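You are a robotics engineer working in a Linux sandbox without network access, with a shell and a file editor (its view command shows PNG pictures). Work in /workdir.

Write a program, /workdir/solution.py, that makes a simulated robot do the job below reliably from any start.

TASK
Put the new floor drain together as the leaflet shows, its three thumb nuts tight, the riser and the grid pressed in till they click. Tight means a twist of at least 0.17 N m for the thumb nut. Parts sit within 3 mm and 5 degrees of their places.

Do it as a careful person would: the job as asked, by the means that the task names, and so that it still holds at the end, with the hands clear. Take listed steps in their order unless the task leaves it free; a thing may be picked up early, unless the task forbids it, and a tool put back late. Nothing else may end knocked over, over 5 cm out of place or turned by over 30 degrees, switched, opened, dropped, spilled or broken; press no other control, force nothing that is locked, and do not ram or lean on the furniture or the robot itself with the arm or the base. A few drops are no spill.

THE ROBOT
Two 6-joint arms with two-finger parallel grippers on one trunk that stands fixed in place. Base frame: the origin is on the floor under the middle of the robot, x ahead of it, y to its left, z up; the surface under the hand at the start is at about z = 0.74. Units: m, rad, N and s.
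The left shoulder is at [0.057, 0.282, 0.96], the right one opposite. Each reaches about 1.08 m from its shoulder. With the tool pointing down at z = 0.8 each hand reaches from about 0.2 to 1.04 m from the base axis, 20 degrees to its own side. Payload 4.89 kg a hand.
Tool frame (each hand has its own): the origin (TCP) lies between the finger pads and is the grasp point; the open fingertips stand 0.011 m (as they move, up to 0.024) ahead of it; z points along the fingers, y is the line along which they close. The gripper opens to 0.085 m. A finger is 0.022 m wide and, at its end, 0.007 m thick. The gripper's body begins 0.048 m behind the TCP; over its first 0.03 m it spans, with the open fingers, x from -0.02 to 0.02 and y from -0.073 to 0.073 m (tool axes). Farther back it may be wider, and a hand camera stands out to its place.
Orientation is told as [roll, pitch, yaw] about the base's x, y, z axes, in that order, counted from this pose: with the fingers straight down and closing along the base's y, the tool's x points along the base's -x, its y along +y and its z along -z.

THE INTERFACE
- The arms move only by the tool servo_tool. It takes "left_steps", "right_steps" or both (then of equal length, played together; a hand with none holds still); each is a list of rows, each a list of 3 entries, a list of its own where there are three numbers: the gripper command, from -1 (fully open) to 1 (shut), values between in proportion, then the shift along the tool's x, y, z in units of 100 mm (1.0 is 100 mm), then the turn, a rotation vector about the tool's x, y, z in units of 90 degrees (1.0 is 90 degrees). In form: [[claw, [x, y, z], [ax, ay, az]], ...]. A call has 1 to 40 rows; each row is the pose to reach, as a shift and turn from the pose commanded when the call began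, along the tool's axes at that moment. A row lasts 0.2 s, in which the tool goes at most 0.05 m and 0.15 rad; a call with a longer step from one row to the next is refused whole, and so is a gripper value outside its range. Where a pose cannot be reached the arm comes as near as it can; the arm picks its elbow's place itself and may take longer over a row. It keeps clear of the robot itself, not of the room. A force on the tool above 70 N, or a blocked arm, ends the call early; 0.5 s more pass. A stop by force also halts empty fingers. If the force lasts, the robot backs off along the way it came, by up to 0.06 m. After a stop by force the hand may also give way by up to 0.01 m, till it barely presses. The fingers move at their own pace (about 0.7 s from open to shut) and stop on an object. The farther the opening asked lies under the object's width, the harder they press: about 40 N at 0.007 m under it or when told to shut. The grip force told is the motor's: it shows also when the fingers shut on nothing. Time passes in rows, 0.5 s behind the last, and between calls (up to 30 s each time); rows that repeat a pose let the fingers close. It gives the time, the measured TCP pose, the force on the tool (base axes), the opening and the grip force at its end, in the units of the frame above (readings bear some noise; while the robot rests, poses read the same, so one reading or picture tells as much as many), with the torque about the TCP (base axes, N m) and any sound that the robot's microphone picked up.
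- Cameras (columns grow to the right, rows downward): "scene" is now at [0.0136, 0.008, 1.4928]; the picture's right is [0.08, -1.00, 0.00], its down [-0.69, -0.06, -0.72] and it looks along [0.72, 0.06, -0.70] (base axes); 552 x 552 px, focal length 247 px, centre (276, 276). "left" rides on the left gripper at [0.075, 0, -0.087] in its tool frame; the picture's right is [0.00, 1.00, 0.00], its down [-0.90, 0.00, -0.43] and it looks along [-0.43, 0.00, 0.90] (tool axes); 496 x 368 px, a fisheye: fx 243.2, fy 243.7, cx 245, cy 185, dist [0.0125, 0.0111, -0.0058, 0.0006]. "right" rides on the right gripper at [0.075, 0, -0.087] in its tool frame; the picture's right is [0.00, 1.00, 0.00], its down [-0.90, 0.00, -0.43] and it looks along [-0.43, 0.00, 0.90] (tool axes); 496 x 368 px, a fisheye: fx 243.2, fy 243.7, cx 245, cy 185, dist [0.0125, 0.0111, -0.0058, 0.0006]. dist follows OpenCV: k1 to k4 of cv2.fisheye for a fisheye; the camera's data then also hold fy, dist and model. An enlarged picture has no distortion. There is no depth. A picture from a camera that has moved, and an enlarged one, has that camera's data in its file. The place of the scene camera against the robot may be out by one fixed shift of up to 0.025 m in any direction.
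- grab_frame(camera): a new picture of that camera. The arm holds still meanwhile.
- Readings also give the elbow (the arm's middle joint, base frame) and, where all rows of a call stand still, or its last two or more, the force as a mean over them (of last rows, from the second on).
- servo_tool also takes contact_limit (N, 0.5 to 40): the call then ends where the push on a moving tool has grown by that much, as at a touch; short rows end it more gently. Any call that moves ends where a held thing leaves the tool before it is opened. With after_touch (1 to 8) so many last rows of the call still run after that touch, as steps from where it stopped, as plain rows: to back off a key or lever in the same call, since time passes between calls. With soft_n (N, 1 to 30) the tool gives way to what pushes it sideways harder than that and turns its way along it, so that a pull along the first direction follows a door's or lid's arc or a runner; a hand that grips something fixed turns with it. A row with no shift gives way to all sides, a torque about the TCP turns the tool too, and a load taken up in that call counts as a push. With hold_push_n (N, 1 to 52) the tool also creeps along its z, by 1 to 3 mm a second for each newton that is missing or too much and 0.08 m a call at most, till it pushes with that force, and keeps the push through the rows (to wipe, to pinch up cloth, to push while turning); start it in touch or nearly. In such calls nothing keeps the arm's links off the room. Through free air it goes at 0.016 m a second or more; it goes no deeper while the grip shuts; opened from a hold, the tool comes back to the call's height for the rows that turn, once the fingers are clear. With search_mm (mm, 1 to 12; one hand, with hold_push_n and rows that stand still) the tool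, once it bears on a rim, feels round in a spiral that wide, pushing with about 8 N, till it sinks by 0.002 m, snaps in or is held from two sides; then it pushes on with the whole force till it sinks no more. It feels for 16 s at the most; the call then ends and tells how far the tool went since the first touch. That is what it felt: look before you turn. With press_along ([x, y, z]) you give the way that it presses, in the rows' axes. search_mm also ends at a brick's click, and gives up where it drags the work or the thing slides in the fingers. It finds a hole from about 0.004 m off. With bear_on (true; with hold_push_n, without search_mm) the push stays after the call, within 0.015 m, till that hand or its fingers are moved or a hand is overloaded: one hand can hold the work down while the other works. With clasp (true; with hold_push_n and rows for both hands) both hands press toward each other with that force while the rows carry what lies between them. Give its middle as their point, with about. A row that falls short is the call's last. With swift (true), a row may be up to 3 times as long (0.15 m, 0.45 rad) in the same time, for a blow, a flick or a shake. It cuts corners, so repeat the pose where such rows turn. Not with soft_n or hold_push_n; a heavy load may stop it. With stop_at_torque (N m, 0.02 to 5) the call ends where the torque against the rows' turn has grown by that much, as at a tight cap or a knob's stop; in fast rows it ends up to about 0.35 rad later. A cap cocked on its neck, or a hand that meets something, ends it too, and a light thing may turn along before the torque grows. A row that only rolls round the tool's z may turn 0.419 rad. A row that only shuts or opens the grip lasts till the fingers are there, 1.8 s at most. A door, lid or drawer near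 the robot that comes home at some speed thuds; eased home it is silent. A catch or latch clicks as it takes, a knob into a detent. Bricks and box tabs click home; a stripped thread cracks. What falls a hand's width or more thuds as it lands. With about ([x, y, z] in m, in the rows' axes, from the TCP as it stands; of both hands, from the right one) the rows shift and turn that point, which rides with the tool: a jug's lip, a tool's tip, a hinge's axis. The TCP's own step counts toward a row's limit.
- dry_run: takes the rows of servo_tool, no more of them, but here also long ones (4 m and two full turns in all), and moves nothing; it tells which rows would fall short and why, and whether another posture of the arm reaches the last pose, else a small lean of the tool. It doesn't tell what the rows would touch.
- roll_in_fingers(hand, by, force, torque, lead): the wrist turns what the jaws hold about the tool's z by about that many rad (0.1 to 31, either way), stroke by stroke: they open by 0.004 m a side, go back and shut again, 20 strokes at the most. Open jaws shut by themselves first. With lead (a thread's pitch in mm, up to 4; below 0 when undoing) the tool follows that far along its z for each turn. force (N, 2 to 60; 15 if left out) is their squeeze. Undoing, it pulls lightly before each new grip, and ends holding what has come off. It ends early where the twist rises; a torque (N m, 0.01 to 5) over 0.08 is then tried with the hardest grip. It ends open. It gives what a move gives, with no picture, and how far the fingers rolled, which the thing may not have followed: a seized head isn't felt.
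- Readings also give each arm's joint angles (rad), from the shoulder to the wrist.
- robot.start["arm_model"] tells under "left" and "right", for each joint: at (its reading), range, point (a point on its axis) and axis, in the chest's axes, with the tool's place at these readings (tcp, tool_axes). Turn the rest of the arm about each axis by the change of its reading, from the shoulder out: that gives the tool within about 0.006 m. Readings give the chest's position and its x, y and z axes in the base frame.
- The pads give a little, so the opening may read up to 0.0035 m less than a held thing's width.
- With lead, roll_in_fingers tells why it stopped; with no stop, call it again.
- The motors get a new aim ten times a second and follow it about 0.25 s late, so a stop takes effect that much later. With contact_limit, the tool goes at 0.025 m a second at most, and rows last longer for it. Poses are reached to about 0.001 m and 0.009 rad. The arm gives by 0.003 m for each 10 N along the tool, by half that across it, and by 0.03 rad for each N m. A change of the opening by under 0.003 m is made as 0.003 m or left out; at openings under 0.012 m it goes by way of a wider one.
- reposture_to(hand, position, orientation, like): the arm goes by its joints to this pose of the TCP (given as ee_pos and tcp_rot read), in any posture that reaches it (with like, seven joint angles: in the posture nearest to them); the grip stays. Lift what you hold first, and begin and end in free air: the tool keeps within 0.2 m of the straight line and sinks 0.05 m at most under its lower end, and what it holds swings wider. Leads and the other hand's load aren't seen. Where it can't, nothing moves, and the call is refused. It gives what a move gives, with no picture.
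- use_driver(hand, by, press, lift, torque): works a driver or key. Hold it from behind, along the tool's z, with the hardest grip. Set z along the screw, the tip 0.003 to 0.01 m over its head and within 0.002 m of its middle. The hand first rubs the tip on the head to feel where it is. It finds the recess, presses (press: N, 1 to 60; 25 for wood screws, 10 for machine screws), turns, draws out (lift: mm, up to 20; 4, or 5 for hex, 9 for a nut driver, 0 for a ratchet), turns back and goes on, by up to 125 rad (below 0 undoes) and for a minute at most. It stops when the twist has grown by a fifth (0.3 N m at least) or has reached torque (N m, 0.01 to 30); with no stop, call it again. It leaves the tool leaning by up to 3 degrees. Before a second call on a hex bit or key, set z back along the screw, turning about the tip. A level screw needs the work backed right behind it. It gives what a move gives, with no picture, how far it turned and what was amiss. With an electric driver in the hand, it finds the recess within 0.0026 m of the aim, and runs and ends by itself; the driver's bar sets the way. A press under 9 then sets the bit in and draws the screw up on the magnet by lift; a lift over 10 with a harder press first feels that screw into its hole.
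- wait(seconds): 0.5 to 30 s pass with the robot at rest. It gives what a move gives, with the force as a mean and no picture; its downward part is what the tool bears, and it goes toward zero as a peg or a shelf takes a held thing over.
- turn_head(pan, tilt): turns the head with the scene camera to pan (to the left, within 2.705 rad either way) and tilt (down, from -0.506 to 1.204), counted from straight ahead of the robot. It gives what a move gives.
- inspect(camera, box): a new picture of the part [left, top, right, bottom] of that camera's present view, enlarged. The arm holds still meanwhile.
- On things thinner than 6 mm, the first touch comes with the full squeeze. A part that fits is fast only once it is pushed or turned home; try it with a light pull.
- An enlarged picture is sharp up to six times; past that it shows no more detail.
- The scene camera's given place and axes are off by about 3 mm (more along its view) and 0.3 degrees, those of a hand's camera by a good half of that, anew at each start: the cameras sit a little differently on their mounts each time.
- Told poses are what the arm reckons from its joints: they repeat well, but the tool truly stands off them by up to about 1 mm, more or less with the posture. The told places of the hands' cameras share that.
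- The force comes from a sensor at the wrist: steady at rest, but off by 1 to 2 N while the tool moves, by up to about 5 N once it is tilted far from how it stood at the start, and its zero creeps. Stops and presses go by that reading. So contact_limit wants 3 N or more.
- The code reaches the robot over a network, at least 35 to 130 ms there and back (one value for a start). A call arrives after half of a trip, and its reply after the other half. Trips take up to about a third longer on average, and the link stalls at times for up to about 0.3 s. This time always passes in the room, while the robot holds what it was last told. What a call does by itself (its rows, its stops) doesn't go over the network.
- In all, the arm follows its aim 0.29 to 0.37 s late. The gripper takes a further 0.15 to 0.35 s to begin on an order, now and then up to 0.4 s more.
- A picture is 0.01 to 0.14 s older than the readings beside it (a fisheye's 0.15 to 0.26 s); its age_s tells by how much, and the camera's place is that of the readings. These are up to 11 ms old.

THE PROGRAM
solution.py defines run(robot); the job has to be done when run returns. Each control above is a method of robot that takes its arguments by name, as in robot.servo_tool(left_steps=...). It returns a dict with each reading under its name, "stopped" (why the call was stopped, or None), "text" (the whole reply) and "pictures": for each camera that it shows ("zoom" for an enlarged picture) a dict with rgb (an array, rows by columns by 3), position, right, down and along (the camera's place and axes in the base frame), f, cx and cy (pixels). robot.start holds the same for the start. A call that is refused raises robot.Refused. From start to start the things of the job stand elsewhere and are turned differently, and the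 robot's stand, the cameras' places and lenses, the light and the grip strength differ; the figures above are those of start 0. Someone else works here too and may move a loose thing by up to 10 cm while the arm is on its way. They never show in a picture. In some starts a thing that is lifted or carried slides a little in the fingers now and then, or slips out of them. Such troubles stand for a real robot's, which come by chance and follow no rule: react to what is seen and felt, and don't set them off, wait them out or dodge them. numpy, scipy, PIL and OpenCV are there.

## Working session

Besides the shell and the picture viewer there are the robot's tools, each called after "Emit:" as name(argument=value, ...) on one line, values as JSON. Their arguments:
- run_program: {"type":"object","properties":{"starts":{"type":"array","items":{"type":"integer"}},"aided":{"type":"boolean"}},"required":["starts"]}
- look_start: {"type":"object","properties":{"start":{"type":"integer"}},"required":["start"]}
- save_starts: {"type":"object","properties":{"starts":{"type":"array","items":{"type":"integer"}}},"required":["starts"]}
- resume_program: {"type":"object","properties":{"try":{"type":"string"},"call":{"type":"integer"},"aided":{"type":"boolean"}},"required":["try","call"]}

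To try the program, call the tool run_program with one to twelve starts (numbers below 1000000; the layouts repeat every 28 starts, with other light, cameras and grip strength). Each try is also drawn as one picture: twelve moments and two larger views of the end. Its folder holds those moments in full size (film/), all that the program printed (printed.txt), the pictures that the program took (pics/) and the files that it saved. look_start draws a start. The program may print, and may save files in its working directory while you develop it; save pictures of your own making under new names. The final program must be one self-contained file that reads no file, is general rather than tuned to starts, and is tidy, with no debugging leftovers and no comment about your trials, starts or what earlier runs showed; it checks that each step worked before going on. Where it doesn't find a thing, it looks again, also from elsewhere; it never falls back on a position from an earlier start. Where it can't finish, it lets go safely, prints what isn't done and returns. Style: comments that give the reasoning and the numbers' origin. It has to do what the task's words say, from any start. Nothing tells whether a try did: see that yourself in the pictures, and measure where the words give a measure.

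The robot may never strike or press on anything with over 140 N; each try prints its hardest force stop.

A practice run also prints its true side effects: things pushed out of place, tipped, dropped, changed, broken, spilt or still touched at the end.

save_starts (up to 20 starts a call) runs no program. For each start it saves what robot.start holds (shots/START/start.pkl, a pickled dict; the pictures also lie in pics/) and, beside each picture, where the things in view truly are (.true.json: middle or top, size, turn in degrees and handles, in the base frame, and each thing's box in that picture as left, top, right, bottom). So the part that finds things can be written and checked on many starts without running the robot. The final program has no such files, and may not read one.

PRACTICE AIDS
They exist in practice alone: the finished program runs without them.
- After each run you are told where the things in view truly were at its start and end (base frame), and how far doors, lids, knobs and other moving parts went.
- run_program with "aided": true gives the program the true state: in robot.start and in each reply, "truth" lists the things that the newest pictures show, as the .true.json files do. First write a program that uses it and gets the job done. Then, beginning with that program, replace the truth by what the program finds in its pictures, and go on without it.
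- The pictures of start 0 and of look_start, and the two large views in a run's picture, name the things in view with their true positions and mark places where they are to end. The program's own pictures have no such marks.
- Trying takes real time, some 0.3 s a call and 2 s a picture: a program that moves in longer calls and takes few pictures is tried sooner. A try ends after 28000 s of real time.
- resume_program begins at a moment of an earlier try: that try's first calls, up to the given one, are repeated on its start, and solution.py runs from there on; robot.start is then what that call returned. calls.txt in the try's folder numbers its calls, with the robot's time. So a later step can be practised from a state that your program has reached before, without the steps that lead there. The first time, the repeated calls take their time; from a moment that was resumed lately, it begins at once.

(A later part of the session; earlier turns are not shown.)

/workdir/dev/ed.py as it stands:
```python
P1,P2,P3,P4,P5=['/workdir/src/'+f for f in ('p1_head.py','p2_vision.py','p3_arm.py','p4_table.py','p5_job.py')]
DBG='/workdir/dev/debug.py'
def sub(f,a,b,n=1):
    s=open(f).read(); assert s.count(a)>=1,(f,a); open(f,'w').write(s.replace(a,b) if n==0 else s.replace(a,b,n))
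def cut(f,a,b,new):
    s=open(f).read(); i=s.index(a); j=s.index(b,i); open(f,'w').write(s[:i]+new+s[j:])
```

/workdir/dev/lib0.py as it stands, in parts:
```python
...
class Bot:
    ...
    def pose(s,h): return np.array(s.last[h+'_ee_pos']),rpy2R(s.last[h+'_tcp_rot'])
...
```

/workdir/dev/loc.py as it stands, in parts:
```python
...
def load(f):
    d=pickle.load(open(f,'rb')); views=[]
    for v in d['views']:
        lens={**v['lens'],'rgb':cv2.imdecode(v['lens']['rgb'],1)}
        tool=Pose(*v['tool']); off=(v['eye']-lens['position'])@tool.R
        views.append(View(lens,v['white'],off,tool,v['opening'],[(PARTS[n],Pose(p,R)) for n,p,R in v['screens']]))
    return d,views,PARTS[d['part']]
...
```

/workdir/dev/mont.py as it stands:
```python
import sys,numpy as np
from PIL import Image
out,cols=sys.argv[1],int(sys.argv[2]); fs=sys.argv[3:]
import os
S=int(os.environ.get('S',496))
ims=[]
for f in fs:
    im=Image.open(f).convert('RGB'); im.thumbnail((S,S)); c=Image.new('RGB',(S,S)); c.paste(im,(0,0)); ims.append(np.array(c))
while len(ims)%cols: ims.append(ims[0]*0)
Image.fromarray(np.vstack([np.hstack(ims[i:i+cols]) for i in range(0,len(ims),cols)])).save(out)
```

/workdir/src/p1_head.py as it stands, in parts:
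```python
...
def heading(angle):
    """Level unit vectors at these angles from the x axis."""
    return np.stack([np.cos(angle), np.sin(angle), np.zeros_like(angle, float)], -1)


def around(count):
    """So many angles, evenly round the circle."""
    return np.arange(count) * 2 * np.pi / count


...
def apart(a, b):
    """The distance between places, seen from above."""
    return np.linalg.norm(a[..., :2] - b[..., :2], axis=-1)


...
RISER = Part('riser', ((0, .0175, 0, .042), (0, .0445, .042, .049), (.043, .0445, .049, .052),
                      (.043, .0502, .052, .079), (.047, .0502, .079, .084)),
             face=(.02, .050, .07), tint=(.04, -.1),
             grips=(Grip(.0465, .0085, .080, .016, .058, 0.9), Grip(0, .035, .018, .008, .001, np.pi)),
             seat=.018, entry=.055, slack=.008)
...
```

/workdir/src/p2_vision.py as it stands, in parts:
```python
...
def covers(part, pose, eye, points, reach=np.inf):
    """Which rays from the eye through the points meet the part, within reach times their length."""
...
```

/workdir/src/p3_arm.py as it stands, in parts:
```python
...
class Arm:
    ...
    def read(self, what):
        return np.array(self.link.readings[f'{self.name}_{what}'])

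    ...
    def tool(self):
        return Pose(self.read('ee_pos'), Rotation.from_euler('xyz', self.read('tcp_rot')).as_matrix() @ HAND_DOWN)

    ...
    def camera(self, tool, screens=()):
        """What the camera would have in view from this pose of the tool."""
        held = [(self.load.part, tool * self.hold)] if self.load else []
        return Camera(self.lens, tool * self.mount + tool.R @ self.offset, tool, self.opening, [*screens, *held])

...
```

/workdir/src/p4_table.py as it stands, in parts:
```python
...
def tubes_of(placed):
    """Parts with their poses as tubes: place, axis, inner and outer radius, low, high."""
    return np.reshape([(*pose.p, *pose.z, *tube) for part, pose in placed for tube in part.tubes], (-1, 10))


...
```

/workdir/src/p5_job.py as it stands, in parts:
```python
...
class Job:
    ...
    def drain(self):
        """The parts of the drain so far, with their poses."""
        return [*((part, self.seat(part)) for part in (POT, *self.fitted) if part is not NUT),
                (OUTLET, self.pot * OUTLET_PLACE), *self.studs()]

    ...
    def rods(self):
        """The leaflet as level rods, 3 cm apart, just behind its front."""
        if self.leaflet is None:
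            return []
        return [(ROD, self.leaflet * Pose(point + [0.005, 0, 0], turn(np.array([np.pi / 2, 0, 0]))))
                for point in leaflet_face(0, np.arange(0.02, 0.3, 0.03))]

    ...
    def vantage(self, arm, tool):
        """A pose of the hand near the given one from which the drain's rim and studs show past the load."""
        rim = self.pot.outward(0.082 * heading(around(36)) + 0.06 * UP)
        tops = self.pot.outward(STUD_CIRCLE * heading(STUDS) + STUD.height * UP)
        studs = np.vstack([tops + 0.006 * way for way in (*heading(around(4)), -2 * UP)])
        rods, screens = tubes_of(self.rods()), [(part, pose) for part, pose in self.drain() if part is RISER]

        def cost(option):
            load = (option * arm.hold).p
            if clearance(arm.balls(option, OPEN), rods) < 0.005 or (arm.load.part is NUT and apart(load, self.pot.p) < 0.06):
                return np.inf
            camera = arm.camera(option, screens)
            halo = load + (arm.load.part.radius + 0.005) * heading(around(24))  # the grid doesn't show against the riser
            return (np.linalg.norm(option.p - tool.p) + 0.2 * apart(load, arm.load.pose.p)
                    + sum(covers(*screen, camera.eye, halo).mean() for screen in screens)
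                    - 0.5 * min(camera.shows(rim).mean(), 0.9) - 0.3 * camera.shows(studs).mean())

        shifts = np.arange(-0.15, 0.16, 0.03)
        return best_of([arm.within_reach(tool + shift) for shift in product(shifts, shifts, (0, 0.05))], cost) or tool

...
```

Emit:
run_program(starts=[84,85,86,87,88,89,90,91,92,94,95,97], aided=true)

```text
start 84: the program ran to its end; ended at 714 s after 345 calls; force stops 0; side effects: none; picture: runs/033_start84/film.png
truly, at the start (base frame, m): drain pot middle [0.772, 0.075, 0.777], turned -168.0 degrees; trap cup middle [0.828, 0.248, 0.762], turned 159.0 degrees; flange seal middle [0.84, -0.139, 0.754], turned -82.0 degrees; clamp ring middle [0.698, 0.415, 0.756], turned -105.0 degrees; hair sieve middle [0.935, 0.151, 0.754], turned 8.0 degrees; thumb nut middle [0.957, 0.347, 0.748], turned 156.0 degrees; thumb nut middle [0.742, 0.253, 0.748], turned 103.0 degrees; thumb nut middle [0.603, 0.079, 0.748], turned 147.0 degrees; drain riser middle [0.684, -0.116, 0.782], turned 87.0 degrees; drain grid middle [0.696, -0.251, 0.748], turned 94.0 degrees; ring rest middle [0.698, 0.415, 0.746], turned -105.0 degrees
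truly, at the end (base frame, m): drain pot middle [0.777, 0.075, 0.777], turned -167.0 degrees; trap cup middle [0.775, 0.086, 0.766], turned 142.0 degrees; flange seal middle [0.775, 0.086, 0.798], turned -60.0 degrees; clamp ring middle [0.775, 0.086, 0.805], turned -167.0 degrees; hair sieve middle [0.774, 0.086, 0.82], turned 11.0 degrees; thumb nut middle [0.836, 0.067, 0.817], turned -88.0 degrees; thumb nut middle [0.76, 0.148, 0.817], turned -124.0 degrees; thumb nut middle [0.728, 0.043, 0.817], turned -98.0 degrees; drain riser middle [0.775, 0.086, 0.8], turned 100.0 degrees; drain grid middle [0.775, 0.086, 0.846], turned 103.0 degrees; ring rest middle [0.698, 0.415, 0.746], turned -105.0 degrees
714.4 The drain is put together.

start 85: the program ran to its end; ended at 862 s after 429 calls; force stops 0; side effects: none; picture: runs/033_start85/film.png
truly, at the start (base frame, m): drain pot middle [0.863, 0.062, 0.777], turned -90.0 degrees; trap cup middle [1.04, 0.004, 0.762], turned -44.0 degrees; flange seal middle [0.928, -0.163, 0.754], turned -97.0 degrees; clamp ring middle [0.902, 0.372, 0.756], turned -64.0 degrees; hair sieve middle [1.078, 0.265, 0.754], turned -14.0 degrees; thumb nut middle [0.808, 0.199, 0.748], turned 2.0 degrees; thumb nut middle [0.722, 0.132, 0.748], turned -173.0 degrees; drain riser middle [0.759, -0.166, 0.782], turned 114.0 degrees; drain grid middle [0.86, -0.368, 0.748], turned 120.0 degrees; ring rest middle [0.902, 0.372, 0.746], turned -64.0 degrees
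truly, at the end (base frame, m): drain pot middle [0.835, 0.048, 0.777], turned -98.0 degrees; trap cup middle [0.824, 0.05, 0.766], turned -157.0 degrees; clamp ring middle [0.824, 0.05, 0.805], turned -98.0 degrees; hair sieve middle [0.824, 0.05, 0.82], turned -47.0 degrees; thumb nut middle [0.848, -0.01, 0.817], turned 17.0 degrees; thumb nut middle [0.863, 0.1, 0.817], turned 95.0 degrees; thumb nut middle [0.76, 0.058, 0.817], turned -58.0 degrees; drain riser middle [0.824, 0.05, 0.8], turned 87.0 degrees; drain grid middle [0.824, 0.05, 0.846], turned 171.0 degrees; ring rest middle [0.902, 0.372, 0.746], turned -64.0 degrees
861.7 The drain is put together.

start 86: the program ran to its end; ended at 734 s after 356 calls; force stops 0; side effects: none; picture: runs/033_start86/film.png
truly, at the start (base frame, m): drain pot middle [0.74, -0.019, 0.777], turned -102.0 degrees; trap cup middle [0.917, -0.099, 0.762], turned -80.0 degrees; flange seal middle [0.871, -0.232, 0.754], turned -77.0 degrees; clamp ring middle [0.71, 0.256, 0.756], turned -95.0 degrees; hair sieve middle [1.018, 0.203, 0.754], turned 79.0 degrees; thumb nut middle [0.629, 0.113, 0.748], turned 129.0 degrees; thumb nut middle [0.665, -0.169, 0.748], turned 80.0 degrees; thumb nut middle [0.835, 0.144, 0.748], turned -4.0 degrees; drain riser middle [0.677, -0.27, 0.782], turned -157.0 degrees; drain grid middle [0.68, -0.467, 0.748], turned -91.0 degrees; seal rest middle [0.871, -0.232, 0.746], turned -77.0 degrees; ring rest middle [0.71, 0.256, 0.746], turned -95.0 degrees
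truly, at the end (base frame, m): drain pot middle [0.742, -0.023, 0.777], turned -106.0 degrees; trap cup middle [0.731, -0.021, 0.766], turned -51.0 degrees; flange seal middle [0.732, -0.021, 0.798], turned -103.0 degrees; clamp ring middle [0.732, -0.02, 0.805], turned -107.0 degrees; hair sieve middle [0.733, -0.02, 0.82], turned 73.0 degrees; thumb nut middle [0.67, -0.002, 0.817], turned -55.0 degrees; thumb nut middle [0.747, -0.082, 0.817], turned 76.0 degrees; thumb nut middle [0.778, 0.025, 0.817], turned 78.0 degrees; drain riser middle [0.732, -0.02, 0.8], turned -91.0 degrees; drain grid middle [0.732, -0.02, 0.846], turned -16.0 degrees; ring rest middle [0.71, 0.256, 0.746], turned -95.0 degrees
733.8 The drain is put together.

start 87: the program ran to its end; ended at 721 s after 357 calls; force stops 0; side effects: none; picture: runs/033_start87/film.png
truly, at the start (base frame, m): drain pot middle [0.817, -0.049, 0.777], turned -84.0 degrees; trap cup middle [0.665, -0.041, 0.762], turned -137.0 degrees; flange seal middle [0.848, -0.21, 0.754], turned -90.0 degrees; clamp ring middle [0.736, 0.313, 0.756], turned -73.0 degrees; hair sieve middle [0.863, 0.103, 0.754], turned -1.0 degrees; thumb nut middle [0.638, 0.092, 0.748], turned 70.0 degrees; thumb nut middle [0.875, 0.222, 0.748], turned -177.0 degrees; thumb nut middle [0.689, -0.158, 0.748], turned 54.0 degrees; drain riser middle [0.692, -0.262, 0.782], turned -30.0 degrees; drain grid middle [0.857, -0.46, 0.748], turned 173.0 degrees; ring rest middle [0.736, 0.313, 0.746], turned -73.0 degrees
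truly, at the end (base frame, m): drain pot middle [0.818, -0.053, 0.777], turned -89.0 degrees; trap cup middle [0.807, -0.053, 0.766], turned -145.0 degrees; flange seal middle [0.807, -0.054, 0.798], turned -100.0 degrees; clamp ring middle [0.807, -0.054, 0.805], turned -89.0 degrees; hair sieve middle [0.808, -0.053, 0.82], turned -10.0 degrees; thumb nut middle [0.838, 0.002, 0.817], turned 164.0 degrees; thumb nut middle [0.84, -0.108, 0.817], turned 167.0 degrees; thumb nut middle [0.743, -0.055, 0.817], turned 88.0 degrees; drain riser middle [0.807, -0.054, 0.8], turned -48.0 degrees; drain grid middle [0.807, -0.054, 0.846], turned -178.0 degrees; ring rest middle [0.736, 0.313, 0.746], turned -73.0 degrees; seal rest middle [0.848, -0.21, 0.746], turned -90.0 degrees
720.5 The drain is put together.

start 88: the program ran to its end; ended at 766 s after 386 calls; force stops 0; side effects: none; picture: runs/033_start88/film.png
truly, at the start (base frame, m): drain pot middle [0.769, -0.06, 0.777], turned -90.0 degrees; trap cup middle [0.62, -0.099, 0.762], turned -9.0 degrees; flange seal middle [0.858, -0.304, 0.754], turned -63.0 degrees; clamp ring middle [0.838, 0.232, 0.756], turned -90.0 degrees; hair sieve middle [0.922, -0.061, 0.754], turned -101.0 degrees; thumb nut middle [0.685, 0.072, 0.748], turned 156.0 degrees; thumb nut middle [0.625, -0.167, 0.748], turned 101.0 degrees; thumb nut middle [0.646, 0.005, 0.748], turned -21.0 degrees; drain riser middle [0.679, -0.272, 0.782], turned -127.0 degrees; drain grid middle [0.672, -0.461, 0.748], turned 147.0 degrees; seal rest middle [0.858, -0.304, 0.746], turned -63.0 degrees; ring rest middle [0.838, 0.232, 0.746], turned -90.0 degrees
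truly, at the end (base frame, m): drain pot middle [0.775, -0.065, 0.777], turned -97.0 degrees; trap cup middle [0.764, -0.063, 0.766], turned -57.0 degrees; clamp ring middle [0.763, -0.063, 0.805], turned -98.0 degrees; hair sieve middle [0.764, -0.063, 0.82], turned -128.0 degrees; thumb nut middle [0.802, -0.012, 0.817], turned -116.0 degrees; thumb nut middle [0.788, -0.122, 0.817], turned -138.0 degrees; thumb nut middle [0.7, -0.055, 0.817], turned 97.0 degrees; drain riser middle [0.764, -0.063, 0.8], turned -155.0 degrees; drain grid middle [0.764, -0.063, 0.846], turned 172.0 degrees; seal rest middle [0.858, -0.305, 0.746], turned -63.0 degrees; ring rest middle [0.838, 0.232, 0.746], turned -90.0 degrees
766.4 The drain is put together.

start 89: the program ran to its end; ended at 738 s after 372 calls; force stops 0; side effects: none; picture: runs/033_start89/film.png
truly, at the start (base frame, m): drain pot middle [0.856, 0.016, 0.777], turned -99.0 degrees; trap cup middle [0.73, 0.193, 0.762], turned -118.0 degrees; flange seal middle [0.887, -0.174, 0.754], turned -98.0 degrees; clamp ring middle [0.741, 0.347, 0.756], turned -88.0 degrees; hair sieve middle [0.879, 0.306, 0.754], turned -4.0 degrees; thumb nut middle [0.613, 0.299, 0.748], turned -27.0 degrees; thumb nut middle [0.65, 0.202, 0.748], turned -32.0 degrees; thumb nut middle [0.689, -0.004, 0.748], turned 19.0 degrees; drain riser middle [0.697, -0.29, 0.782], turned 85.0 degrees; drain grid middle [0.678, -0.137, 0.748], turned 81.0 degrees; seal rest middle [0.887, -0.174, 0.746], turned -98.0 degrees; ring rest middle [0.741, 0.347, 0.746], turned -88.0 degrees
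truly, at the end (base frame, m): drain pot middle [0.846, 0.017, 0.777], turned -106.0 degrees; trap cup middle [0.835, 0.02, 0.766], turned -129.0 degrees; flange seal middle [0.834, 0.019, 0.798], turned -124.0 degrees; clamp ring middle [0.835, 0.02, 0.805], turned -106.0 degrees; hair sieve middle [0.836, 0.02, 0.82], turned -19.0 degrees; thumb nut middle [0.88, 0.065, 0.817], turned 56.0 degrees; thumb nut middle [0.851, -0.042, 0.817], turned -75.0 degrees; thumb nut middle [0.773, 0.037, 0.817], turned 152.0 degrees; drain riser middle [0.835, 0.02, 0.8], turned 70.0 degrees; drain grid middle [0.835, 0.02, 0.846], turned 75.0 degrees; ring rest middle [0.741, 0.347, 0.746], turned -88.0 degrees
738.1 The drain is put together.

start 90: the program ran to its end; ended at 805 s after 401 calls; force stops 0; side effects: none; picture: runs/033_start90/film.png
truly, at the start (base frame, m): drain pot middle [0.793, 0.091, 0.777], turned 86.0 degrees; trap cup middle [0.701, 0.256, 0.762], turned -44.0 degrees; flange seal middle [0.884, -0.123, 0.754], turned -71.0 degrees; clamp ring middle [0.706, 0.4, 0.756], turned -94.0 degrees; hair sieve middle [0.915, 0.267, 0.754], turned 57.0 degrees; thumb nut middle [0.827, 0.291, 0.748], turned -12.0 degrees; thumb nut middle [0.954, 0.174, 0.748], turned -142.0 degrees; thumb nut middle [0.609, 0.145, 0.748], turned -156.0 degrees; drain riser middle [0.698, -0.15, 0.782], turned 21.0 degrees; drain grid middle [0.695, -0.304, 0.748], turned 159.0 degrees; ring rest middle [0.706, 0.4, 0.746], turned -94.0 degrees; seal rest middle [0.884, -0.123, 0.746], turned -71.0 degrees
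truly, at the end (base frame, m): drain pot middle [0.779, 0.088, 0.777], turned 74.0 degrees; trap cup middle [0.79, 0.085, 0.766], turned -59.0 degrees; flange seal middle [0.789, 0.085, 0.798], turned -76.0 degrees; clamp ring middle [0.79, 0.085, 0.805], turned -166.0 degrees; hair sieve middle [0.79, 0.085, 0.82], turned 41.0 degrees; thumb nut middle [0.774, 0.147, 0.817], turned 93.0 degrees; thumb nut middle [0.851, 0.068, 0.817], turned -61.0 degrees; thumb nut middle [0.744, 0.041, 0.817], turned -44.0 degrees; drain riser middle [0.79, 0.085, 0.8], turned 30.0 degrees; drain grid middle [0.79, 0.085, 0.846], turned 166.0 degrees; ring rest middle [0.706, 0.4, 0.746], turned -94.0 degrees
804.5 The drain is put together.

start 91: the program ran to its end; ended at 770 s after 389 calls; force stops 0; side effects: none; picture: runs/033_start91/film.png
truly, at the start (base frame, m): drain pot middle [0.833, -0.098, 0.777], turned -84.0 degrees; trap cup middle [0.674, -0.035, 0.762], turned 23.0 degrees; flange seal middle [0.874, -0.272, 0.754], turned -98.0 degrees; clamp ring middle [0.738, 0.269, 0.756], turned -88.0 degrees; hair sieve middle [0.934, 0.13, 0.754], turned 76.0 degrees; thumb nut middle [0.674, -0.24, 0.748], turned 48.0 degrees; thumb nut middle [0.723, 0.056, 0.748], turned -39.0 degrees; thumb nut middle [0.981, -0.076, 0.748], turned -121.0 degrees; drain riser middle [0.965, -0.429, 0.782], turned 137.0 degrees; drain grid middle [0.747, -0.479, 0.748], turned -14.0 degrees; seal rest middle [0.874, -0.272, 0.746], turned -98.0 degrees; ring rest middle [0.738, 0.269, 0.746], turned -88.0 degrees
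truly, at the end (base frame, m): drain pot middle [0.798, -0.069, 0.777], turned -109.0 degrees; trap cup middle [0.788, -0.065, 0.766], turned -16.0 degrees; flange seal middle [0.787, -0.065, 0.798], turned -128.0 degrees; clamp ring middle [0.788, -0.065, 0.805], turned -109.0 degrees; hair sieve middle [0.787, -0.064, 0.82], turned 71.0 degrees; thumb nut middle [0.8, -0.128, 0.817], turned -172.0 degrees; thumb nut middle [0.836, -0.023, 0.817], turned 17.0 degrees; thumb nut middle [0.727, -0.044, 0.817], turned -47.0 degrees; drain riser middle [0.788, -0.065, 0.8], turned -131.0 degrees; drain grid middle [0.788, -0.065, 0.846], turned -18.0 degrees; ring rest middle [0.738, 0.269, 0.746], turned -88.0 degrees; seal rest middle [0.874, -0.271, 0.746], turned -98.0 degrees
770.3 The drain is put together.

start 92: the program ran to its end; ended at 807 s after 411 calls; force stops 0; side effects: none; picture: runs/033_start92/film.png
truly, at the start (base frame, m): drain pot middle [0.81, -0.091, 0.777], turned -90.0 degrees; trap cup middle [1.042, 0.132, 0.762], turned -101.0 degrees; flange seal middle [0.903, -0.307, 0.754], turned -87.0 degrees; clamp ring middle [0.776, 0.218, 0.756], turned -58.0 degrees; hair sieve middle [0.982, -0.055, 0.754], turned -32.0 degrees; thumb nut middle [0.672, -0.148, 0.748], turned -163.0 degrees; thumb nut middle [0.882, 0.031, 0.748], turned 149.0 degrees; thumb nut middle [0.798, 0.051, 0.748], turned -6.0 degrees; drain riser middle [0.747, -0.284, 0.782], turned -10.0 degrees; drain grid middle [0.802, -0.45, 0.748], turned -33.0 degrees; ring rest middle [0.776, 0.218, 0.746], turned -58.0 degrees; seal rest middle [0.903, -0.307, 0.746], turned -87.0 degrees
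truly, at the end (base frame, m): drain pot middle [0.806, -0.085, 0.777], turned -94.0 degrees; trap cup middle [0.795, -0.085, 0.766], turned -145.0 degrees; flange seal middle [0.795, -0.085, 0.798], turned -82.0 degrees; clamp ring middle [0.795, -0.085, 0.805], turned 25.0 degrees; hair sieve middle [0.796, -0.085, 0.82], turned -104.0 degrees; thumb nut middle [0.731, -0.08, 0.817], turned -39.0 degrees; thumb nut middle [0.823, -0.142, 0.817], turned 147.0 degrees; thumb nut middle [0.83, -0.032, 0.817], turned 90.0 degrees; drain riser middle [0.795, -0.085, 0.8], turned -34.0 degrees; drain grid middle [0.795, -0.085, 0.846], turned -3.0 degrees; ring rest middle [0.776, 0.218, 0.746], turned -58.0 degrees; seal rest middle [0.903, -0.307, 0.746], turned -87.0 degrees
806.8 The drain is put together.

start 94: the program ran to its end; ended at 841 s after 427 calls; force stops 0; side effects: none; picture: runs/033_start94/film.png
truly, at the start (base frame, m): drain pot middle [0.864, 0.024, 0.777], turned -106.0 degrees; trap cup middle [1.025, 0.047, 0.762], turned -126.0 degrees; flange seal middle [0.926, -0.192, 0.754], turned -70.0 degrees; clamp ring middle [0.833, 0.353, 0.756], turned -111.0 degrees; hair sieve middle [0.803, 0.186, 0.754], turned -167.0 degrees; thumb nut middle [0.691, 0.194, 0.748], turned -78.0 degrees; thumb nut middle [0.721, -0.005, 0.748], turned 46.0 degrees; thumb nut middle [0.785, -0.209, 0.748], turned 95.0 degrees; drain riser middle [0.958, -0.412, 0.782], turned -131.0 degrees; drain grid middle [0.773, -0.363, 0.748], turned 18.0 degrees; ring rest middle [0.833, 0.353, 0.746], turned -111.0 degrees; seal rest middle [0.926, -0.192, 0.746], turned -70.0 degrees
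truly, at the end (base frame, m): drain pot middle [0.842, 0.02, 0.777], turned -110.0 degrees; clamp ring middle [0.831, 0.024, 0.805], turned -110.0 degrees; hair sieve middle [0.831, 0.024, 0.82], turned -168.0 degrees; thumb nut middle [0.881, 0.065, 0.817], turned 20.0 degrees; thumb nut middle [0.771, 0.046, 0.817], turned -79.0 degrees; thumb nut middle [0.842, -0.039, 0.817], turned -115.0 degrees; drain riser middle [0.831, 0.024, 0.8], turned -141.0 degrees; drain grid middle [0.831, 0.024, 0.846], turned 70.0 degrees; ring rest middle [0.833, 0.353, 0.746], turned -111.0 degrees
840.9 The drain is put together.

start 95: the program ran to its end; ended at 704 s after 347 calls; force stops 0; side effects: none; picture: runs/033_start95/film.png
truly, at the start (base frame, m): drain pot middle [0.745, 0.033, 0.777], turned -92.0 degrees; trap cup middle [0.713, 0.156, 0.762], turned -92.0 degrees; flange seal middle [0.89, -0.156, 0.754], turned -128.0 degrees; clamp ring middle [0.764, 0.299, 0.756], turned -100.0 degrees; hair sieve middle [0.927, 0.122, 0.754], turned 60.0 degrees; thumb nut middle [0.608, -0.113, 0.748], turned -174.0 degrees; thumb nut middle [0.62, -0.019, 0.748], turned 90.0 degrees; thumb nut middle [0.717, -0.16, 0.748], turned -134.0 degrees; drain riser middle [0.691, -0.29, 0.782], turned 7.0 degrees; drain grid middle [0.856, -0.405, 0.748], turned 65.0 degrees; ring rest middle [0.764, 0.299, 0.746], turned -100.0 degrees
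truly, at the end (base frame, m): drain pot middle [0.743, 0.029, 0.777], turned -98.0 degrees; trap cup middle [0.732, 0.031, 0.766], turned -40.0 degrees; flange seal middle [0.732, 0.031, 0.798], turned -144.0 degrees; clamp ring middle [0.732, 0.031, 0.805], turned -97.0 degrees; hair sieve middle [0.732, 0.031, 0.82], turned 53.0 degrees; thumb nut middle [0.771, 0.081, 0.817], turned -63.0 degrees; thumb nut middle [0.668, 0.039, 0.817], turned -134.0 degrees; thumb nut middle [0.756, -0.029, 0.817], turned -6.0 degrees; drain riser middle [0.732, 0.031, 0.8], turned -11.0 degrees; drain grid middle [0.732, 0.031, 0.846], turned 83.0 degrees; ring rest middle [0.764, 0.299, 0.746], turned -100.0 degrees
704.4 The drain is put together.

start 97: the program ran to its end; ended at 738 s after 383 calls; force stops 0; side effects: none; picture: runs/033_start97/film.png
truly, at the start (base frame, m): drain pot middle [0.751, 0.034, 0.777], turned -95.0 degrees; trap cup middle [0.895, 0.012, 0.762], turned 104.0 degrees; flange seal middle [0.869, -0.207, 0.754], turned -71.0 degrees; clamp ring middle [0.769, 0.267, 0.756], turned -98.0 degrees; hair sieve middle [0.972, 0.223, 0.754], turned -16.0 degrees; thumb nut middle [0.626, 0.193, 0.748], turned -72.0 degrees; thumb nut middle [0.611, -0.045, 0.748], turned 0.0 degrees; thumb nut middle [0.693, -0.162, 0.748], turned 49.0 degrees; drain riser middle [0.709, -0.282, 0.782], turned 178.0 degrees; drain grid middle [0.761, -0.484, 0.748], turned 103.0 degrees; ring rest middle [0.769, 0.267, 0.746], turned -98.0 degrees
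truly, at the end (base frame, m): drain pot middle [0.751, 0.031, 0.777], turned -103.0 degrees; trap cup middle [0.741, 0.033, 0.766], turned 41.0 degrees; flange seal middle [0.741, 0.033, 0.798], turned -93.0 degrees; clamp ring middle [0.74, 0.034, 0.805], turned -102.0 degrees; hair sieve middle [0.741, 0.034, 0.82], turned -39.0 degrees; thumb nut middle [0.784, 0.081, 0.817], turned 42.0 degrees; thumb nut middle [0.678, 0.048, 0.817], turned 135.0 degrees; thumb nut middle [0.759, -0.028, 0.817], turned -161.0 degrees; drain riser middle [0.74, 0.033, 0.8], turned -114.0 degrees; drain grid middle [0.74, 0.033, 0.846], turned 166.0 degrees; ring rest middle [0.769, 0.267, 0.746], turned -98.0 degrees
737.9 The drain is put together.
```

```bash
cd /workdir; for r in runs/033_*; do echo "== $r"; grep -h "^##" $r/log.txt | grep "Looking\|set_down\|make_room" | cut -c1-120; done; echo; grep -h "nut on stud" runs/033*/log.txt | awk '{print $6,$7,$8}' | sort -n | head -5;  grep -h "nut on stud" runs/033*/log.txt | awk '{print $7,$6,$8}' | sort -n | tail -5; grep -h "nut on stud" runs/033*/log.txt | awk '{print $8,$6,$7}' | sort -n | head -5; grep -h "## .* torque" runs/033*/log.txt | awk '{print $4}' | sort -n | uniq -c; grep -h "## .* pull" runs/033*/log.txt | awk '{printf "%s ", $4}'; echo; grep -h "## .* gap" runs/033*/log.txt | awk '{printf "%s ", $4}'; echo;  grep -h "discern" runs/033*/log.txt | awk '{print $5,$6,$7}' | sed 's/mid.*//' | sort -t= -k2 -n | head
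```

```text
== runs/033_start84
== runs/033_start85
## 96.9 >> 46 set_down right
## 693.6 >> 334 set_down left
## 801.8 Looking afresh: the grid does not click in.
## 801.8 >> 390 set_down right
== runs/033_start86
## 71.4 >> 33 set_down right
== runs/033_start87
## 289.4 >> 158 set_down left
== runs/033_start88
## 679.8 Looking afresh: the fingers missed the grid.
== runs/033_start89
## 244.6 >> 137 set_down left
== runs/033_start90
## 77.5 Looking afresh: the fingers missed the trap cup.
## 382.0 >> 210 set_down left
== runs/033_start91
## 315.3 >> 180 set_down right
== runs/033_start92
## 71.2 >> 34 set_down left
## 319.3 >> 176 set_down left
## 685.1 >> 344 set_down right
== runs/033_start94
## 90.7 >> 45 set_down left
## 175.1 Looking afresh: the seal slipped out of the fingers.
## 786.0 Looking afresh: the grid slipped out of the fingers.
== runs/033_start95
== runs/033_start97
## 75.3 >> 34 set_down left
## 188.0 >> 110 set_down left

0.75 0.5 1.0
0.79 0.3 1.0
0.81 0.3 0.92
0.82 0.5 1.0
0.82 0.6 1.0
1.8 0.87 1.0
1.9 0.91 1.0
2.1 0.93 1.0
2.2 0.87 1.0
2.3 0.84 1.0
0.92 0.81 0.3
0.92 0.87 0.3
1.0 0.75 0.5
1.0 0.79 0.3
1.0 0.82 0.5
      7 0.26
      9 0.27
      6 0.28
      5 0.29
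      3 0.3
      4 0.31
      2 0.32
3.2 2.8 2.8 2.0 3.1 3.6 2.6 3.5 3.2 1.8 3.4 3.7 2.5 4.2 3.6 1.7 3.1 3.3 3.4 3.0 3.3 2.1 3.6 3.1 2.1 3.2 4.5 3.4 4.0 3.0 2.7 3.1 4.2 2.7 3.4 3.4 
-0.1 1.6 0.3 4.9 6.1 5.5 1.8 -0.5 3.4 0.7 3.4 1.3 4.9 5.0 4.8 2.2 -0.2 3.0 3.5 0.6 2.7 -0.6 5.8 5.8 5.4 7.8 -0.8 1.6 0.0 2.2 1.3 5.9 5.3 6.0 1.6 0.6 1.4 0.5 2.5 14.2 3.7 6.1 5.2 5.7 2.5 -0.3 1.8 0.4 0.9 0.3 5.0 5.2 5.1 7.0 0.6 1.5 0.1 3.4 -0.5 5.3 5.9 6.5 2.4 -0.7 1.7 0.5 2.9 1.1 5.7 4.7 7.0 9.9 2.3 -0.2 1.5 0.6 2.4 0.1 5.0 5.7 5.5 1.4 1.0 1.1 0.2 3.8 12.1 -0.8 4.8 5.6 4.9 7.8 -0.5 0.8 0.2 1.8 0.1 4.7 5.8 5.2 1.2 -0.7 1.6 1.0 0.5 10.7 -0.1 5.6 6.0 6.0 1.7 -0.2 1.6 
riser q=0.57 
sieve q=0.59 
riser q=0.60 
sieve q=0.62 
riser q=0.63 
sieve q=0.63 
riser q=0.64 
riser q=0.64 
sieve q=0.64 
sieve q=0.64 
```

```bash
cd /workdir; n=$(grep -n "grid does not click" runs/033_start85/log.txt | cut -d: -f1); W=210 ./lg 033_start85 $((n-26)) $((n+2)); echo; n=$(grep -n "fingers missed the grid" runs/033_start88/log.txt | cut -d: -f1); ./lg 033_start88 $((n-10)) $((n)); grep -h "discern" runs/033_start88/log.txt | tail -2; n=$(grep -n "fingers missed the trap" runs/033_start90/log.txt | cut -d: -f1); ./lg 033_start90 $((n-9)) $((n));  grep -h "discern" runs/033_start90/log.txt | head -2
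```

```text
## 770.6 >> 372 pick grid
 plan right 0 slant 0.00 lean 0.00 twist 0.10
373 l travel<park<engage p=[0.5502,0.4202,1.0] r=[0,0,0] F=[0.5,-0.8,0.2] Mz=0.01 w=0.0851 g=0.1 
374 r travel<pick<bring p=[0.8598,-0.3679,0.8738] r=[0,0,0] F=[-0.1,-0.2,0.4] Mz=0.03 w=0.0851 g=0.1 
 fit grid q=1.00 p=[0.8604,-0.3682,0.7392] moved(tool)=[-0.4 -0.3 0.8] tilt=0.0 err [ 0.4 -0.2 -0.3] tilt 0 yaw 120.0
## 776.8 bars 30.7 err [ 0.4 -0.2 -0.3] tilt 0 yaw 120.0
376 r grasp<pick<bring p=[0.8609,-0.3676,0.8] r=[0,0,0] F=[0.2,0.2,0.3] Mz=0.02 w=0.0444 g=0.1 
377 r grasp<pick<bring p=[0.8607,-0.3677,0.7688] r=[0,0,0] F=[0.1,-0.1,0.5] Mz=0.04 w=0.0444 g=0.1 {'cl': 5} 
378 r set_fingers<grasp<pick p=[0.8607,-0.3678,0.7691] r=[0,0,0] F=[-0.1,0,1.4] Mz=0.04 w=0.0281 g=42.5 
379 r carry<_dropcarry<line_up p=[0.8604,-0.3686,0.7933] r=[0,0,0] F=[0.1,0,-0.1] Mz=0.01 w=0.0281 g=42.7 
380 r carry<_dropcarry<line_up p=[0.836,-0.0942,0.7946] r=[0,0,0.58] F=[0.1,0.4,0] Mz=0.01 w=0.0281 g=43.1 
381 r carry<_dropcarry<line_up p=[0.836,-0.0938,0.8835] r=[0,0,0.58] F=[0.1,-0.1,-0.4] Mz=0.01 w=0.0281 g=42.8 
382 r carry<_dropcarry<line_up p=[0.8226,0.0493,0.882] r=[0,0,0.89] F=[0,0,0] Mz=0.02 w=0.0281 g=42.9 
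 fit grid q=0.48 p=[0.8196,0.0458,0.8504] moved(tool)=[4.3 0.2 1.7] tilt=0.9 err [-2.5 -3.3 -3.1] tilt 0 yaw 170.0
 fit clamp ring q=0.68 p=[0.8233,0.0496,0.8007] moved(tool)=[-0.9 -0.1 -0.5] tilt=0.0 err [ 0.3 -0.4 -0.3] tilt 0 yaw -98.0
 pins yaw=-8.0 turned=0.4 k=1.45
385 r travel<lower<bring p=[0.8193,0.0529,0.8836] r=[0,0.02,2.47] F=[0.5,-0.1,0] Mz=0.03 w=0.0281 g=42.7 
386 r lower<bring<fit_grid p=[0.8194,0.0528,0.8801] r=[0,0.02,2.46] F=[0.4,0,0] Mz=0.01 w=0.0281 g=42.9 
387 r lower<bring<fit_grid p=[0.8195,0.0526,0.8712] r=[0,0.02,2.46] F=[0.4,0.3,0.7] Mz=0.02 w=0.0281 g=43.4 {'cl': 4} STOP touch 
## 796.5 gap 3.0
388 r push_down<press<fit_grid p=[0.8194,0.0525,0.8702] r=[0,0.01,2.46] F=[0.6,0.1,21.8] Mz=0.02 w=0.0281 g=42.6 {'hold_push_n': 22} 
389 r push_down<press<fit_grid p=[0.8195,0.0525,0.8699] r=[-0.01,0.01,2.47] F=[0.6,-0.3,31.6] Mz=0.06 w=0.0281 g=42.7 {'hold_push_n': 32} 
390 r push_down<press<fit_grid p=[0.8206,0.0524,0.8688] r=[-0.01,0.01,2.47] F=[0.3,-2.0,41.3] Mz=0.08 w=0.0281 g=42.9 {'hold_push_n': 42} 
## 801.8 Looking afresh: the grid does not click in.
## 801.8 >> 390 free_hands
## 801.8 >> 390 set_down right

## 670.6 >> 334 fit_grid
## 670.6 >> 334 pick grid
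 plan right 0 slant 0.00 lean 0.00 twist 0.02
335 r travel<pick<bring p=[0.6727,-0.4582,0.8728] r=[0.01,0,-0.26] F=[0.7,0.7,-0.3] Mz=0.0 w=0.0853 g=0.1 
 fit grid q=1.00 p=[0.6723,-0.4608,0.7393] moved(tool)=[ 1. -2.6 0.7] tilt=0.0 err [ 0.3 0.2 -0.2] tilt 0 yaw 147.0
## 674.1 bars 56.9 err [ 0.3 0.2 -0.2] tilt 0 yaw 147.0
337 r grasp<pick<bring p=[0.6728,-0.4608,0.7994] r=[0,0,-0.26] F=[0.7,-0.5,-0.1] Mz=-0.01 w=0.0444 g=0.1 
338 r grasp<pick<bring p=[0.6722,-0.4604,0.7692] r=[0,0,-0.26] F=[0.8,0.1,0] Mz=0.01 w=0.0444 g=0.0 {'cl': 5} 
339 r set_fingers<grasp<pick p=[0.672,-0.4604,0.7689] r=[0,0,-0.26] F=[0.5,-0.1,-0.2] Mz=0.01 w=0.0 g=23.5 
## 679.8 Looking afresh: the fingers missed the grid.
## 711.2 discern 358 grid q=0.84 mid=[0.6363, -0.5528, 0.7485] tilt=0.0 err [1.3 0.2 0.5] tilt 0 yaw 147.0 cpu=4.1
## 729.8 discern 365 grid q=1.00 mid=[0.6362, -0.5528, 0.7485] tilt=0.0 err [1.2 0.2 0.5] tilt 0 yaw 147.0 cpu=4.3
## 67.0 >> 29 fit_part trap cup
## 67.0 >> 29 pick trap cup
 plan left 0 slant 0.00 lean 0.00 twist 0.05
30 l travel<pick<bring p=[0.7037,0.2529,0.8681] r=[0,0,0] F=[0,-0.8,-0.2] Mz=0.01 w=0.0853 g=0.0 
 fit trap cup q=0.91 p=[0.7009,0.2558,0.7395] moved(tool)=[2.8 2.7 0.5] tilt=0.0 err [-0.1 -0.2 -0.5] tilt 0 yaw -44.0
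32 l grasp<pick<bring p=[0.7011,0.2559,0.8225] r=[0,0,0] F=[0.3,-0.1,0.3] Mz=0.03 w=0.0724 g=0.0 
33 l grasp<pick<bring p=[0.7008,0.2559,0.7927] r=[0,0,0] F=[0.3,0,0.3] Mz=0.03 w=0.0724 g=0.1 {'cl': 5} 
34 l set_fingers<grasp<pick p=[0.7007,0.2556,0.7927] r=[0,0,0] F=[0.2,-0.2,0.3] Mz=0.02 w=0.0 g=32.2 
## 77.5 Looking afresh: the fingers missed the trap cup.
## 109.4 discern 53 trap cup q=0.77 mid=[0.633, 0.2679, 0.7622] tilt=0.0 err [ 1.  -0.1  0.2] tilt 0 yaw -38.0 cpu=2.7
## 126.4 discern 60 trap cup q=0.87 mid=[0.6331, 0.268, 0.7625] tilt=0.0 err [1.1 0.  0.5] tilt 0 yaw -38.0 cpu=2.6
```

```bash
cd /workdir; grep -h "fit grid" runs/033*/log.txt | grep -v "p=.*, 0.7[34]" | cut -c1-150; S=400 python dev/mont.py /tmp/m.jpg 3 runs/033_start85/fit_383.jpg $(ls runs/033_start85/fit_4[12]*.jpg | tail -2)
```

```text
   fit grid q=0.84 p=[0.853, -0.0184, 0.9023] moved(tool)=[-0.3 -0.2 -0.5] tilt=0.4 err [ 1.  -0.5 -0.2] tilt 0 yaw 103.0
   fit grid q=0.48 p=[0.8196, 0.0458, 0.8504] moved(tool)=[4.3 0.2 1.7] tilt=0.9 err [-2.5 -3.3 -3.1] tilt 0 yaw 170.0
   fit grid q=0.87 p=[0.7312, 0.1614, 0.9026] moved(tool)=[ 0.2  0.6 -0.5] tilt=0.5 err [ 0.1  0.4 -0.9] tilt 1 yaw 172.0
   fit grid q=0.88 p=[0.8395, 0.004, 0.9024] moved(tool)=[0.6 0.1 0.2] tilt=0.5 err [-0.6 -1.1 -0.1] tilt 0 yaw -16.0
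   fit grid q=0.81 p=[0.8663, -0.1444, 0.9019] moved(tool)=[ 0.1 -0.4 -0.1] tilt=0.4 err [ 0.2 -0.5  0.4] tilt 0 yaw -178.0
   fit grid q=0.88 p=[0.8358, 0.0088, 0.902] moved(tool)=[ 0.2 -0.2 -0.7] tilt=0.8 err [-0.3  0.8 -0.5] tilt 0 yaw 172.0
   fit grid q=0.84 p=[0.8932, -0.1118, 0.902] moved(tool)=[-0.5  0.2 -0.6] tilt=0.3 err [0.2 0.2 0.5] tilt 0 yaw 75.0
   fit grid q=0.81 p=[0.85, -0.0358, 0.9014] moved(tool)=[ 0.7 -0.  -0.1] tilt=0.3 err [ 1.   0.2 -1.1] tilt 0 yaw 165.0
   fit grid q=0.87 p=[0.8173, -0.1843, 0.9011] moved(tool)=[0.  1.3 0.1] tilt=0.8 err [ 0.3  0.8 -0.4] tilt 0 yaw -18.0
   fit grid q=0.87 p=[0.8852, -0.146, 0.9012] moved(tool)=[ 0.5 -0.2  0.1] tilt=0.7 err [ 1.1 -0.9 -0.3] tilt 0 yaw -3.0
   fit grid q=0.88 p=[0.9068, 0.1517, 0.8979] moved(tool)=[-0.5  0.1  4.5] tilt=0.2 err [ 0.7 -0.3  0.4] tilt 0 yaw 70.0
   fit grid q=0.86 p=[0.7922, -0.0884, 0.9031] moved(tool)=[-0.1  0.4 -1. ] tilt=1.3 err [-0.   0.6 -0.4] tilt 0 yaw 83.0
   fit grid q=0.87 p=[0.7096, 0.1535, 0.9019] moved(tool)=[-0.1 -0.3 -0.5] tilt=0.6 err [ 0.6 -0.5 -0.6] tilt 0 yaw 166.0
```

View /tmp/m.jpg

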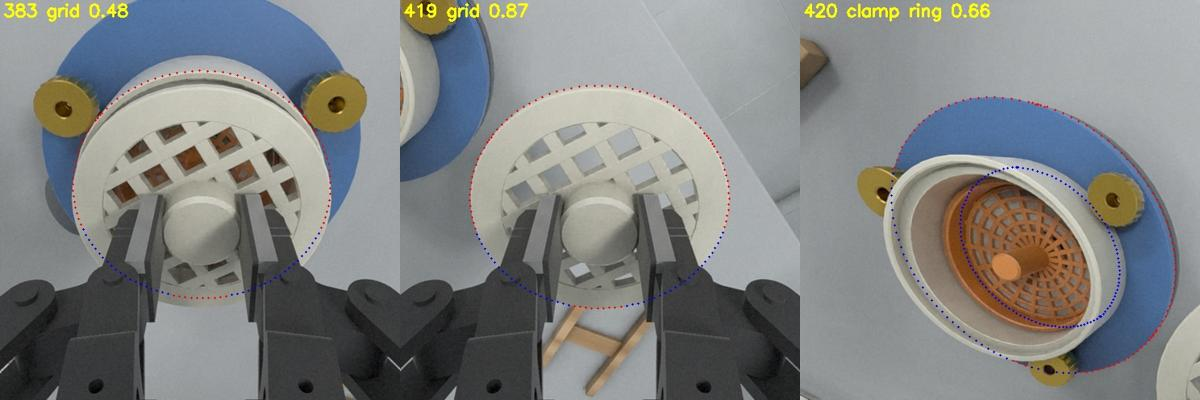

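```bash
cd /workdir; python - <<'E'
exec(open('/workdir/dev/ed.py').read())
sub(P5,'''            halo = load + (arm.load.part.radius + 0.005) * heading(around(24))  # the grid doesn't show against the riser
            return (np.linalg.norm(option.p - tool.p) + 0.2 * apart(load, arm.load.pose.p)
                    + sum(covers(*screen, camera.eye, halo).mean() for screen in screens)
''','''            return (np.linalg.norm(option.p - tool.p) + 0.2 * apart(load, arm.load.pose.p)
                    + 2 * sum(covers(*screen, camera.eye, load + edge).mean() for screen in screens)
''')
sub(P5,'''        rods, screens = tubes_of(self.rods()), [(part, pose) for part, pose in self.drain() if part is RISER]

''','''        rods, screens = tubes_of(self.rods()), [(part, pose) for part, pose in self.drain() if part is RISER]
        # The grid's edge doesn't show against the riser, which has its colour.
        edge = np.vstack([(arm.load.part.radius + beyond) * heading(around(24)) for beyond in (-0.008, 0.005)])

''')
E
for r in runs/033_*; do echo "== $r"; grep -h -B6 "set_down [lr]" $r/log.txt | grep "plan \|fit \|set_down [lr]\|slide\|gap" | cut -c1-130; done 2>/dev/null | grep -v "^--" | head -70
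```

```text
== runs/033_start84
== runs/033_start85
   fit trap cup q=0.98 p=[1.04, 0.0029, 0.7389] moved(tool)=[-0.6  1.6  2.2] tilt=0.0 err [-0.  -1.1 -1.1] tilt 0 yaw -44.0
## 96.9 >> 46 set_down right
   fit sieve q=0.95 p=[1.0765, 0.2632, 0.7406] moved(tool)=[ 0.5  1.1 -1.1] tilt=0.0 err [-1.5 -1.8  1.1] tilt 0 yaw -14.0
## 693.6 >> 334 set_down left
## 796.5 gap 3.0
## 801.8 >> 390 set_down right
== runs/033_start86
   fit trap cup q=0.91 p=[0.9158, -0.0996, 0.7406] moved(tool)=[ 0.5  1.2 -0.7] tilt=0.0 err [-1.2 -0.6  0.6] tilt 0 yaw -80.0
## 71.4 >> 33 set_down right
== runs/033_start87
   fit thumb nut q=0.93 p=[0.8761, 0.2217, 0.7399] moved(tool)=[ 1.7 -2.2  0.1] tilt=0.0 err [ 1.1 -0.3  0.4] tilt 0 yaw -177.0
   fit thumb nut q=0.73 p=[0.8772, 0.2225, 0.7399] moved(tool)=[-0.6 -0.9  0. ] tilt=0.4 err [ 1.1  0.5 -0.6] tilt 0 yaw -178.0
## 289.4 >> 158 set_down left
== runs/033_start88
== runs/033_start89
   fit thumb nut q=0.90 p=[0.6494, 0.2023, 0.7394] moved(tool)=[-4.4 -2.9  0.6] tilt=0.0 err [-0.6  0.3 -0.1] tilt 0 yaw -32.0
   fit thumb nut q=0.71 p=[0.6492, 0.2021, 0.7394] moved(tool)=[-0.1  0.   0. ] tilt=0.3 err [-0.8  0.2 -1.1] tilt 1 yaw -32.0
## 244.6 >> 137 set_down left
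== runs/033_start90
   fit thumb nut q=0.88 p=[0.9538, 0.1738, 0.7397] moved(tool)=[-2.5 -1.6 -0. ] tilt=0.0 err [-0.2 -0.2  0.2] tilt 0 yaw -142.0
   fit thumb nut q=0.71 p=[0.9541, 0.1732, 0.7398] moved(tool)=[0.4 0.4 0. ] tilt=0.4 err [ 0.1 -0.7 -0.7] tilt 0 yaw -142.0
## 382.0 >> 210 set_down left
== runs/033_start91
   fit thumb nut q=0.95 p=[0.9813, -0.0761, 0.7399] moved(tool)=[-3.6  1.7  1.1] tilt=0.0 err [ 0.3 -0.1  0.4] tilt 0 yaw -121.0
   fit thumb nut q=0.77 p=[0.9813, -0.0756, 0.7399] moved(tool)=[-0.3  0.5  0.1] tilt=0.2 err [ 0.3  0.4 -0.6] tilt 0 yaw -121.0
## 315.3 >> 180 set_down right
== runs/033_start92
   fit trap cup q=0.92 p=[1.042, 0.1327, 0.7401] moved(tool)=[-3.1 -0.3  1.6] tilt=0.0 err [0.  0.7 0.1] tilt 0 yaw -101.0
## 71.2 >> 34 set_down left
   fit thumb nut q=0.93 p=[0.882, 0.0316, 0.7399] moved(tool)=[ 5.1 -2.2  0.1] tilt=0.0 err [-0.   0.6  0.4] tilt 0 yaw 149.0
   fit thumb nut q=0.71 p=[0.8824, 0.0316, 0.7399] moved(tool)=[-0.  -0.4  0. ] tilt=0.2 err [ 0.3  0.6 -0.6] tilt 1 yaw 149.0
## 319.3 >> 176 set_down left
   fit sieve q=0.92 p=[0.9827, -0.0565, 0.7407] moved(tool)=[ 0.5 -0.4 -1. ] tilt=0.0 err [ 0.7 -1.5  1.2] tilt 0 yaw -32.0
## 685.1 >> 344 set_down right
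== runs/033_start94
   fit trap cup q=0.95 p=[1.0251, 0.0481, 0.7403] moved(tool)=[-2.9  1.6  1.6] tilt=0.0 err [0.1 1.1 0.3] tilt 0 yaw -126.0
## 90.7 >> 45 set_down left
== runs/033_start95
== runs/033_start97
   fit trap cup q=0.92 p=[0.8942, 0.0112, 0.7396] moved(tool)=[ 3.3 -0.5  0. ] tilt=0.0 err [-0.8 -0.8 -0.4] tilt 0 yaw 104.0
## 75.3 >> 34 set_down left
   fit clamp ring q=0.83 p=[0.74, 0.1253, 0.8465] moved(tool)=[ 0.4 -0.5 -1.8] tilt=4.2 err [-0.7 -1.6 -0.5] tilt 5 yaw -95.0
   fit pot q=0.72 p=[0.7393, 0.0346, 0.7399] moved(tool)=[ 0.7 -0.3  0.2] tilt=0.0 err [-0.7 -1.2  0.4] tilt 0 yaw -94.0
## 188.0 >> 110 set_down left
```

```bash
cd /workdir; cat src/p[1-5]*.py | awk 'length>120' | wc -l; cat src/p[1-5]*.py | awk '{print length}' | sort -n | tail -3; grep -n "print(" src/*.py; python -m pyflakes --version; python -m pycodestyle --version; which ruff black flake8 pylint
```

```text
18
127
129
129
src/p5_job.py:400:            print('slide', (hold.p - self.first_sight.p) * 1e3, round(quality, 2))
src/p5_job.py:551:        print('gap', round((arm.tool.p[2] - tool.p[2]) * 1e3, 1))
src/p5_job.py:613:        print('riser pressed', round((arm.tool.p[2] - tool.p[2]) * 1e3, 1))
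src/p5_job.py:637:            print('pull', round(idle - arm.read('wrist_force')[2], 1))
src/p5_job.py:653:        print('nut on stud', round(quality, 2), round(apart(pose.p, expected.p) * 1e3, 1), round(view.bore(pose), 2))
src/p5_job.py:766:        print('torque', round(torque, 2))
src/p5_job.py:821:                print(f'Looking afresh: {mishap}.')
src/p5_job.py:827:            print('The drain is put together.')
src/p5_job.py:837:        print('Not done: ' + ', '.join(name for name, _ in self.to_do()) + '.')
python3.13: No module named pyflakes
python3.13: No module named pycodestyle
which: no ruff in (/usr/local/sbin:/usr/local/bin:/usr/sbin:/usr/bin:/sbin:/bin)
which: no black in (/usr/local/sbin:/usr/local/bin:/usr/sbin:/usr/bin:/sbin:/bin)
which: no flake8 in (/usr/local/sbin:/usr/local/bin:/usr/sbin:/usr/bin:/sbin:/bin)
which: no pylint in (/usr/local/sbin:/usr/local/bin:/usr/sbin:/usr/bin:/sbin:/bin)
```

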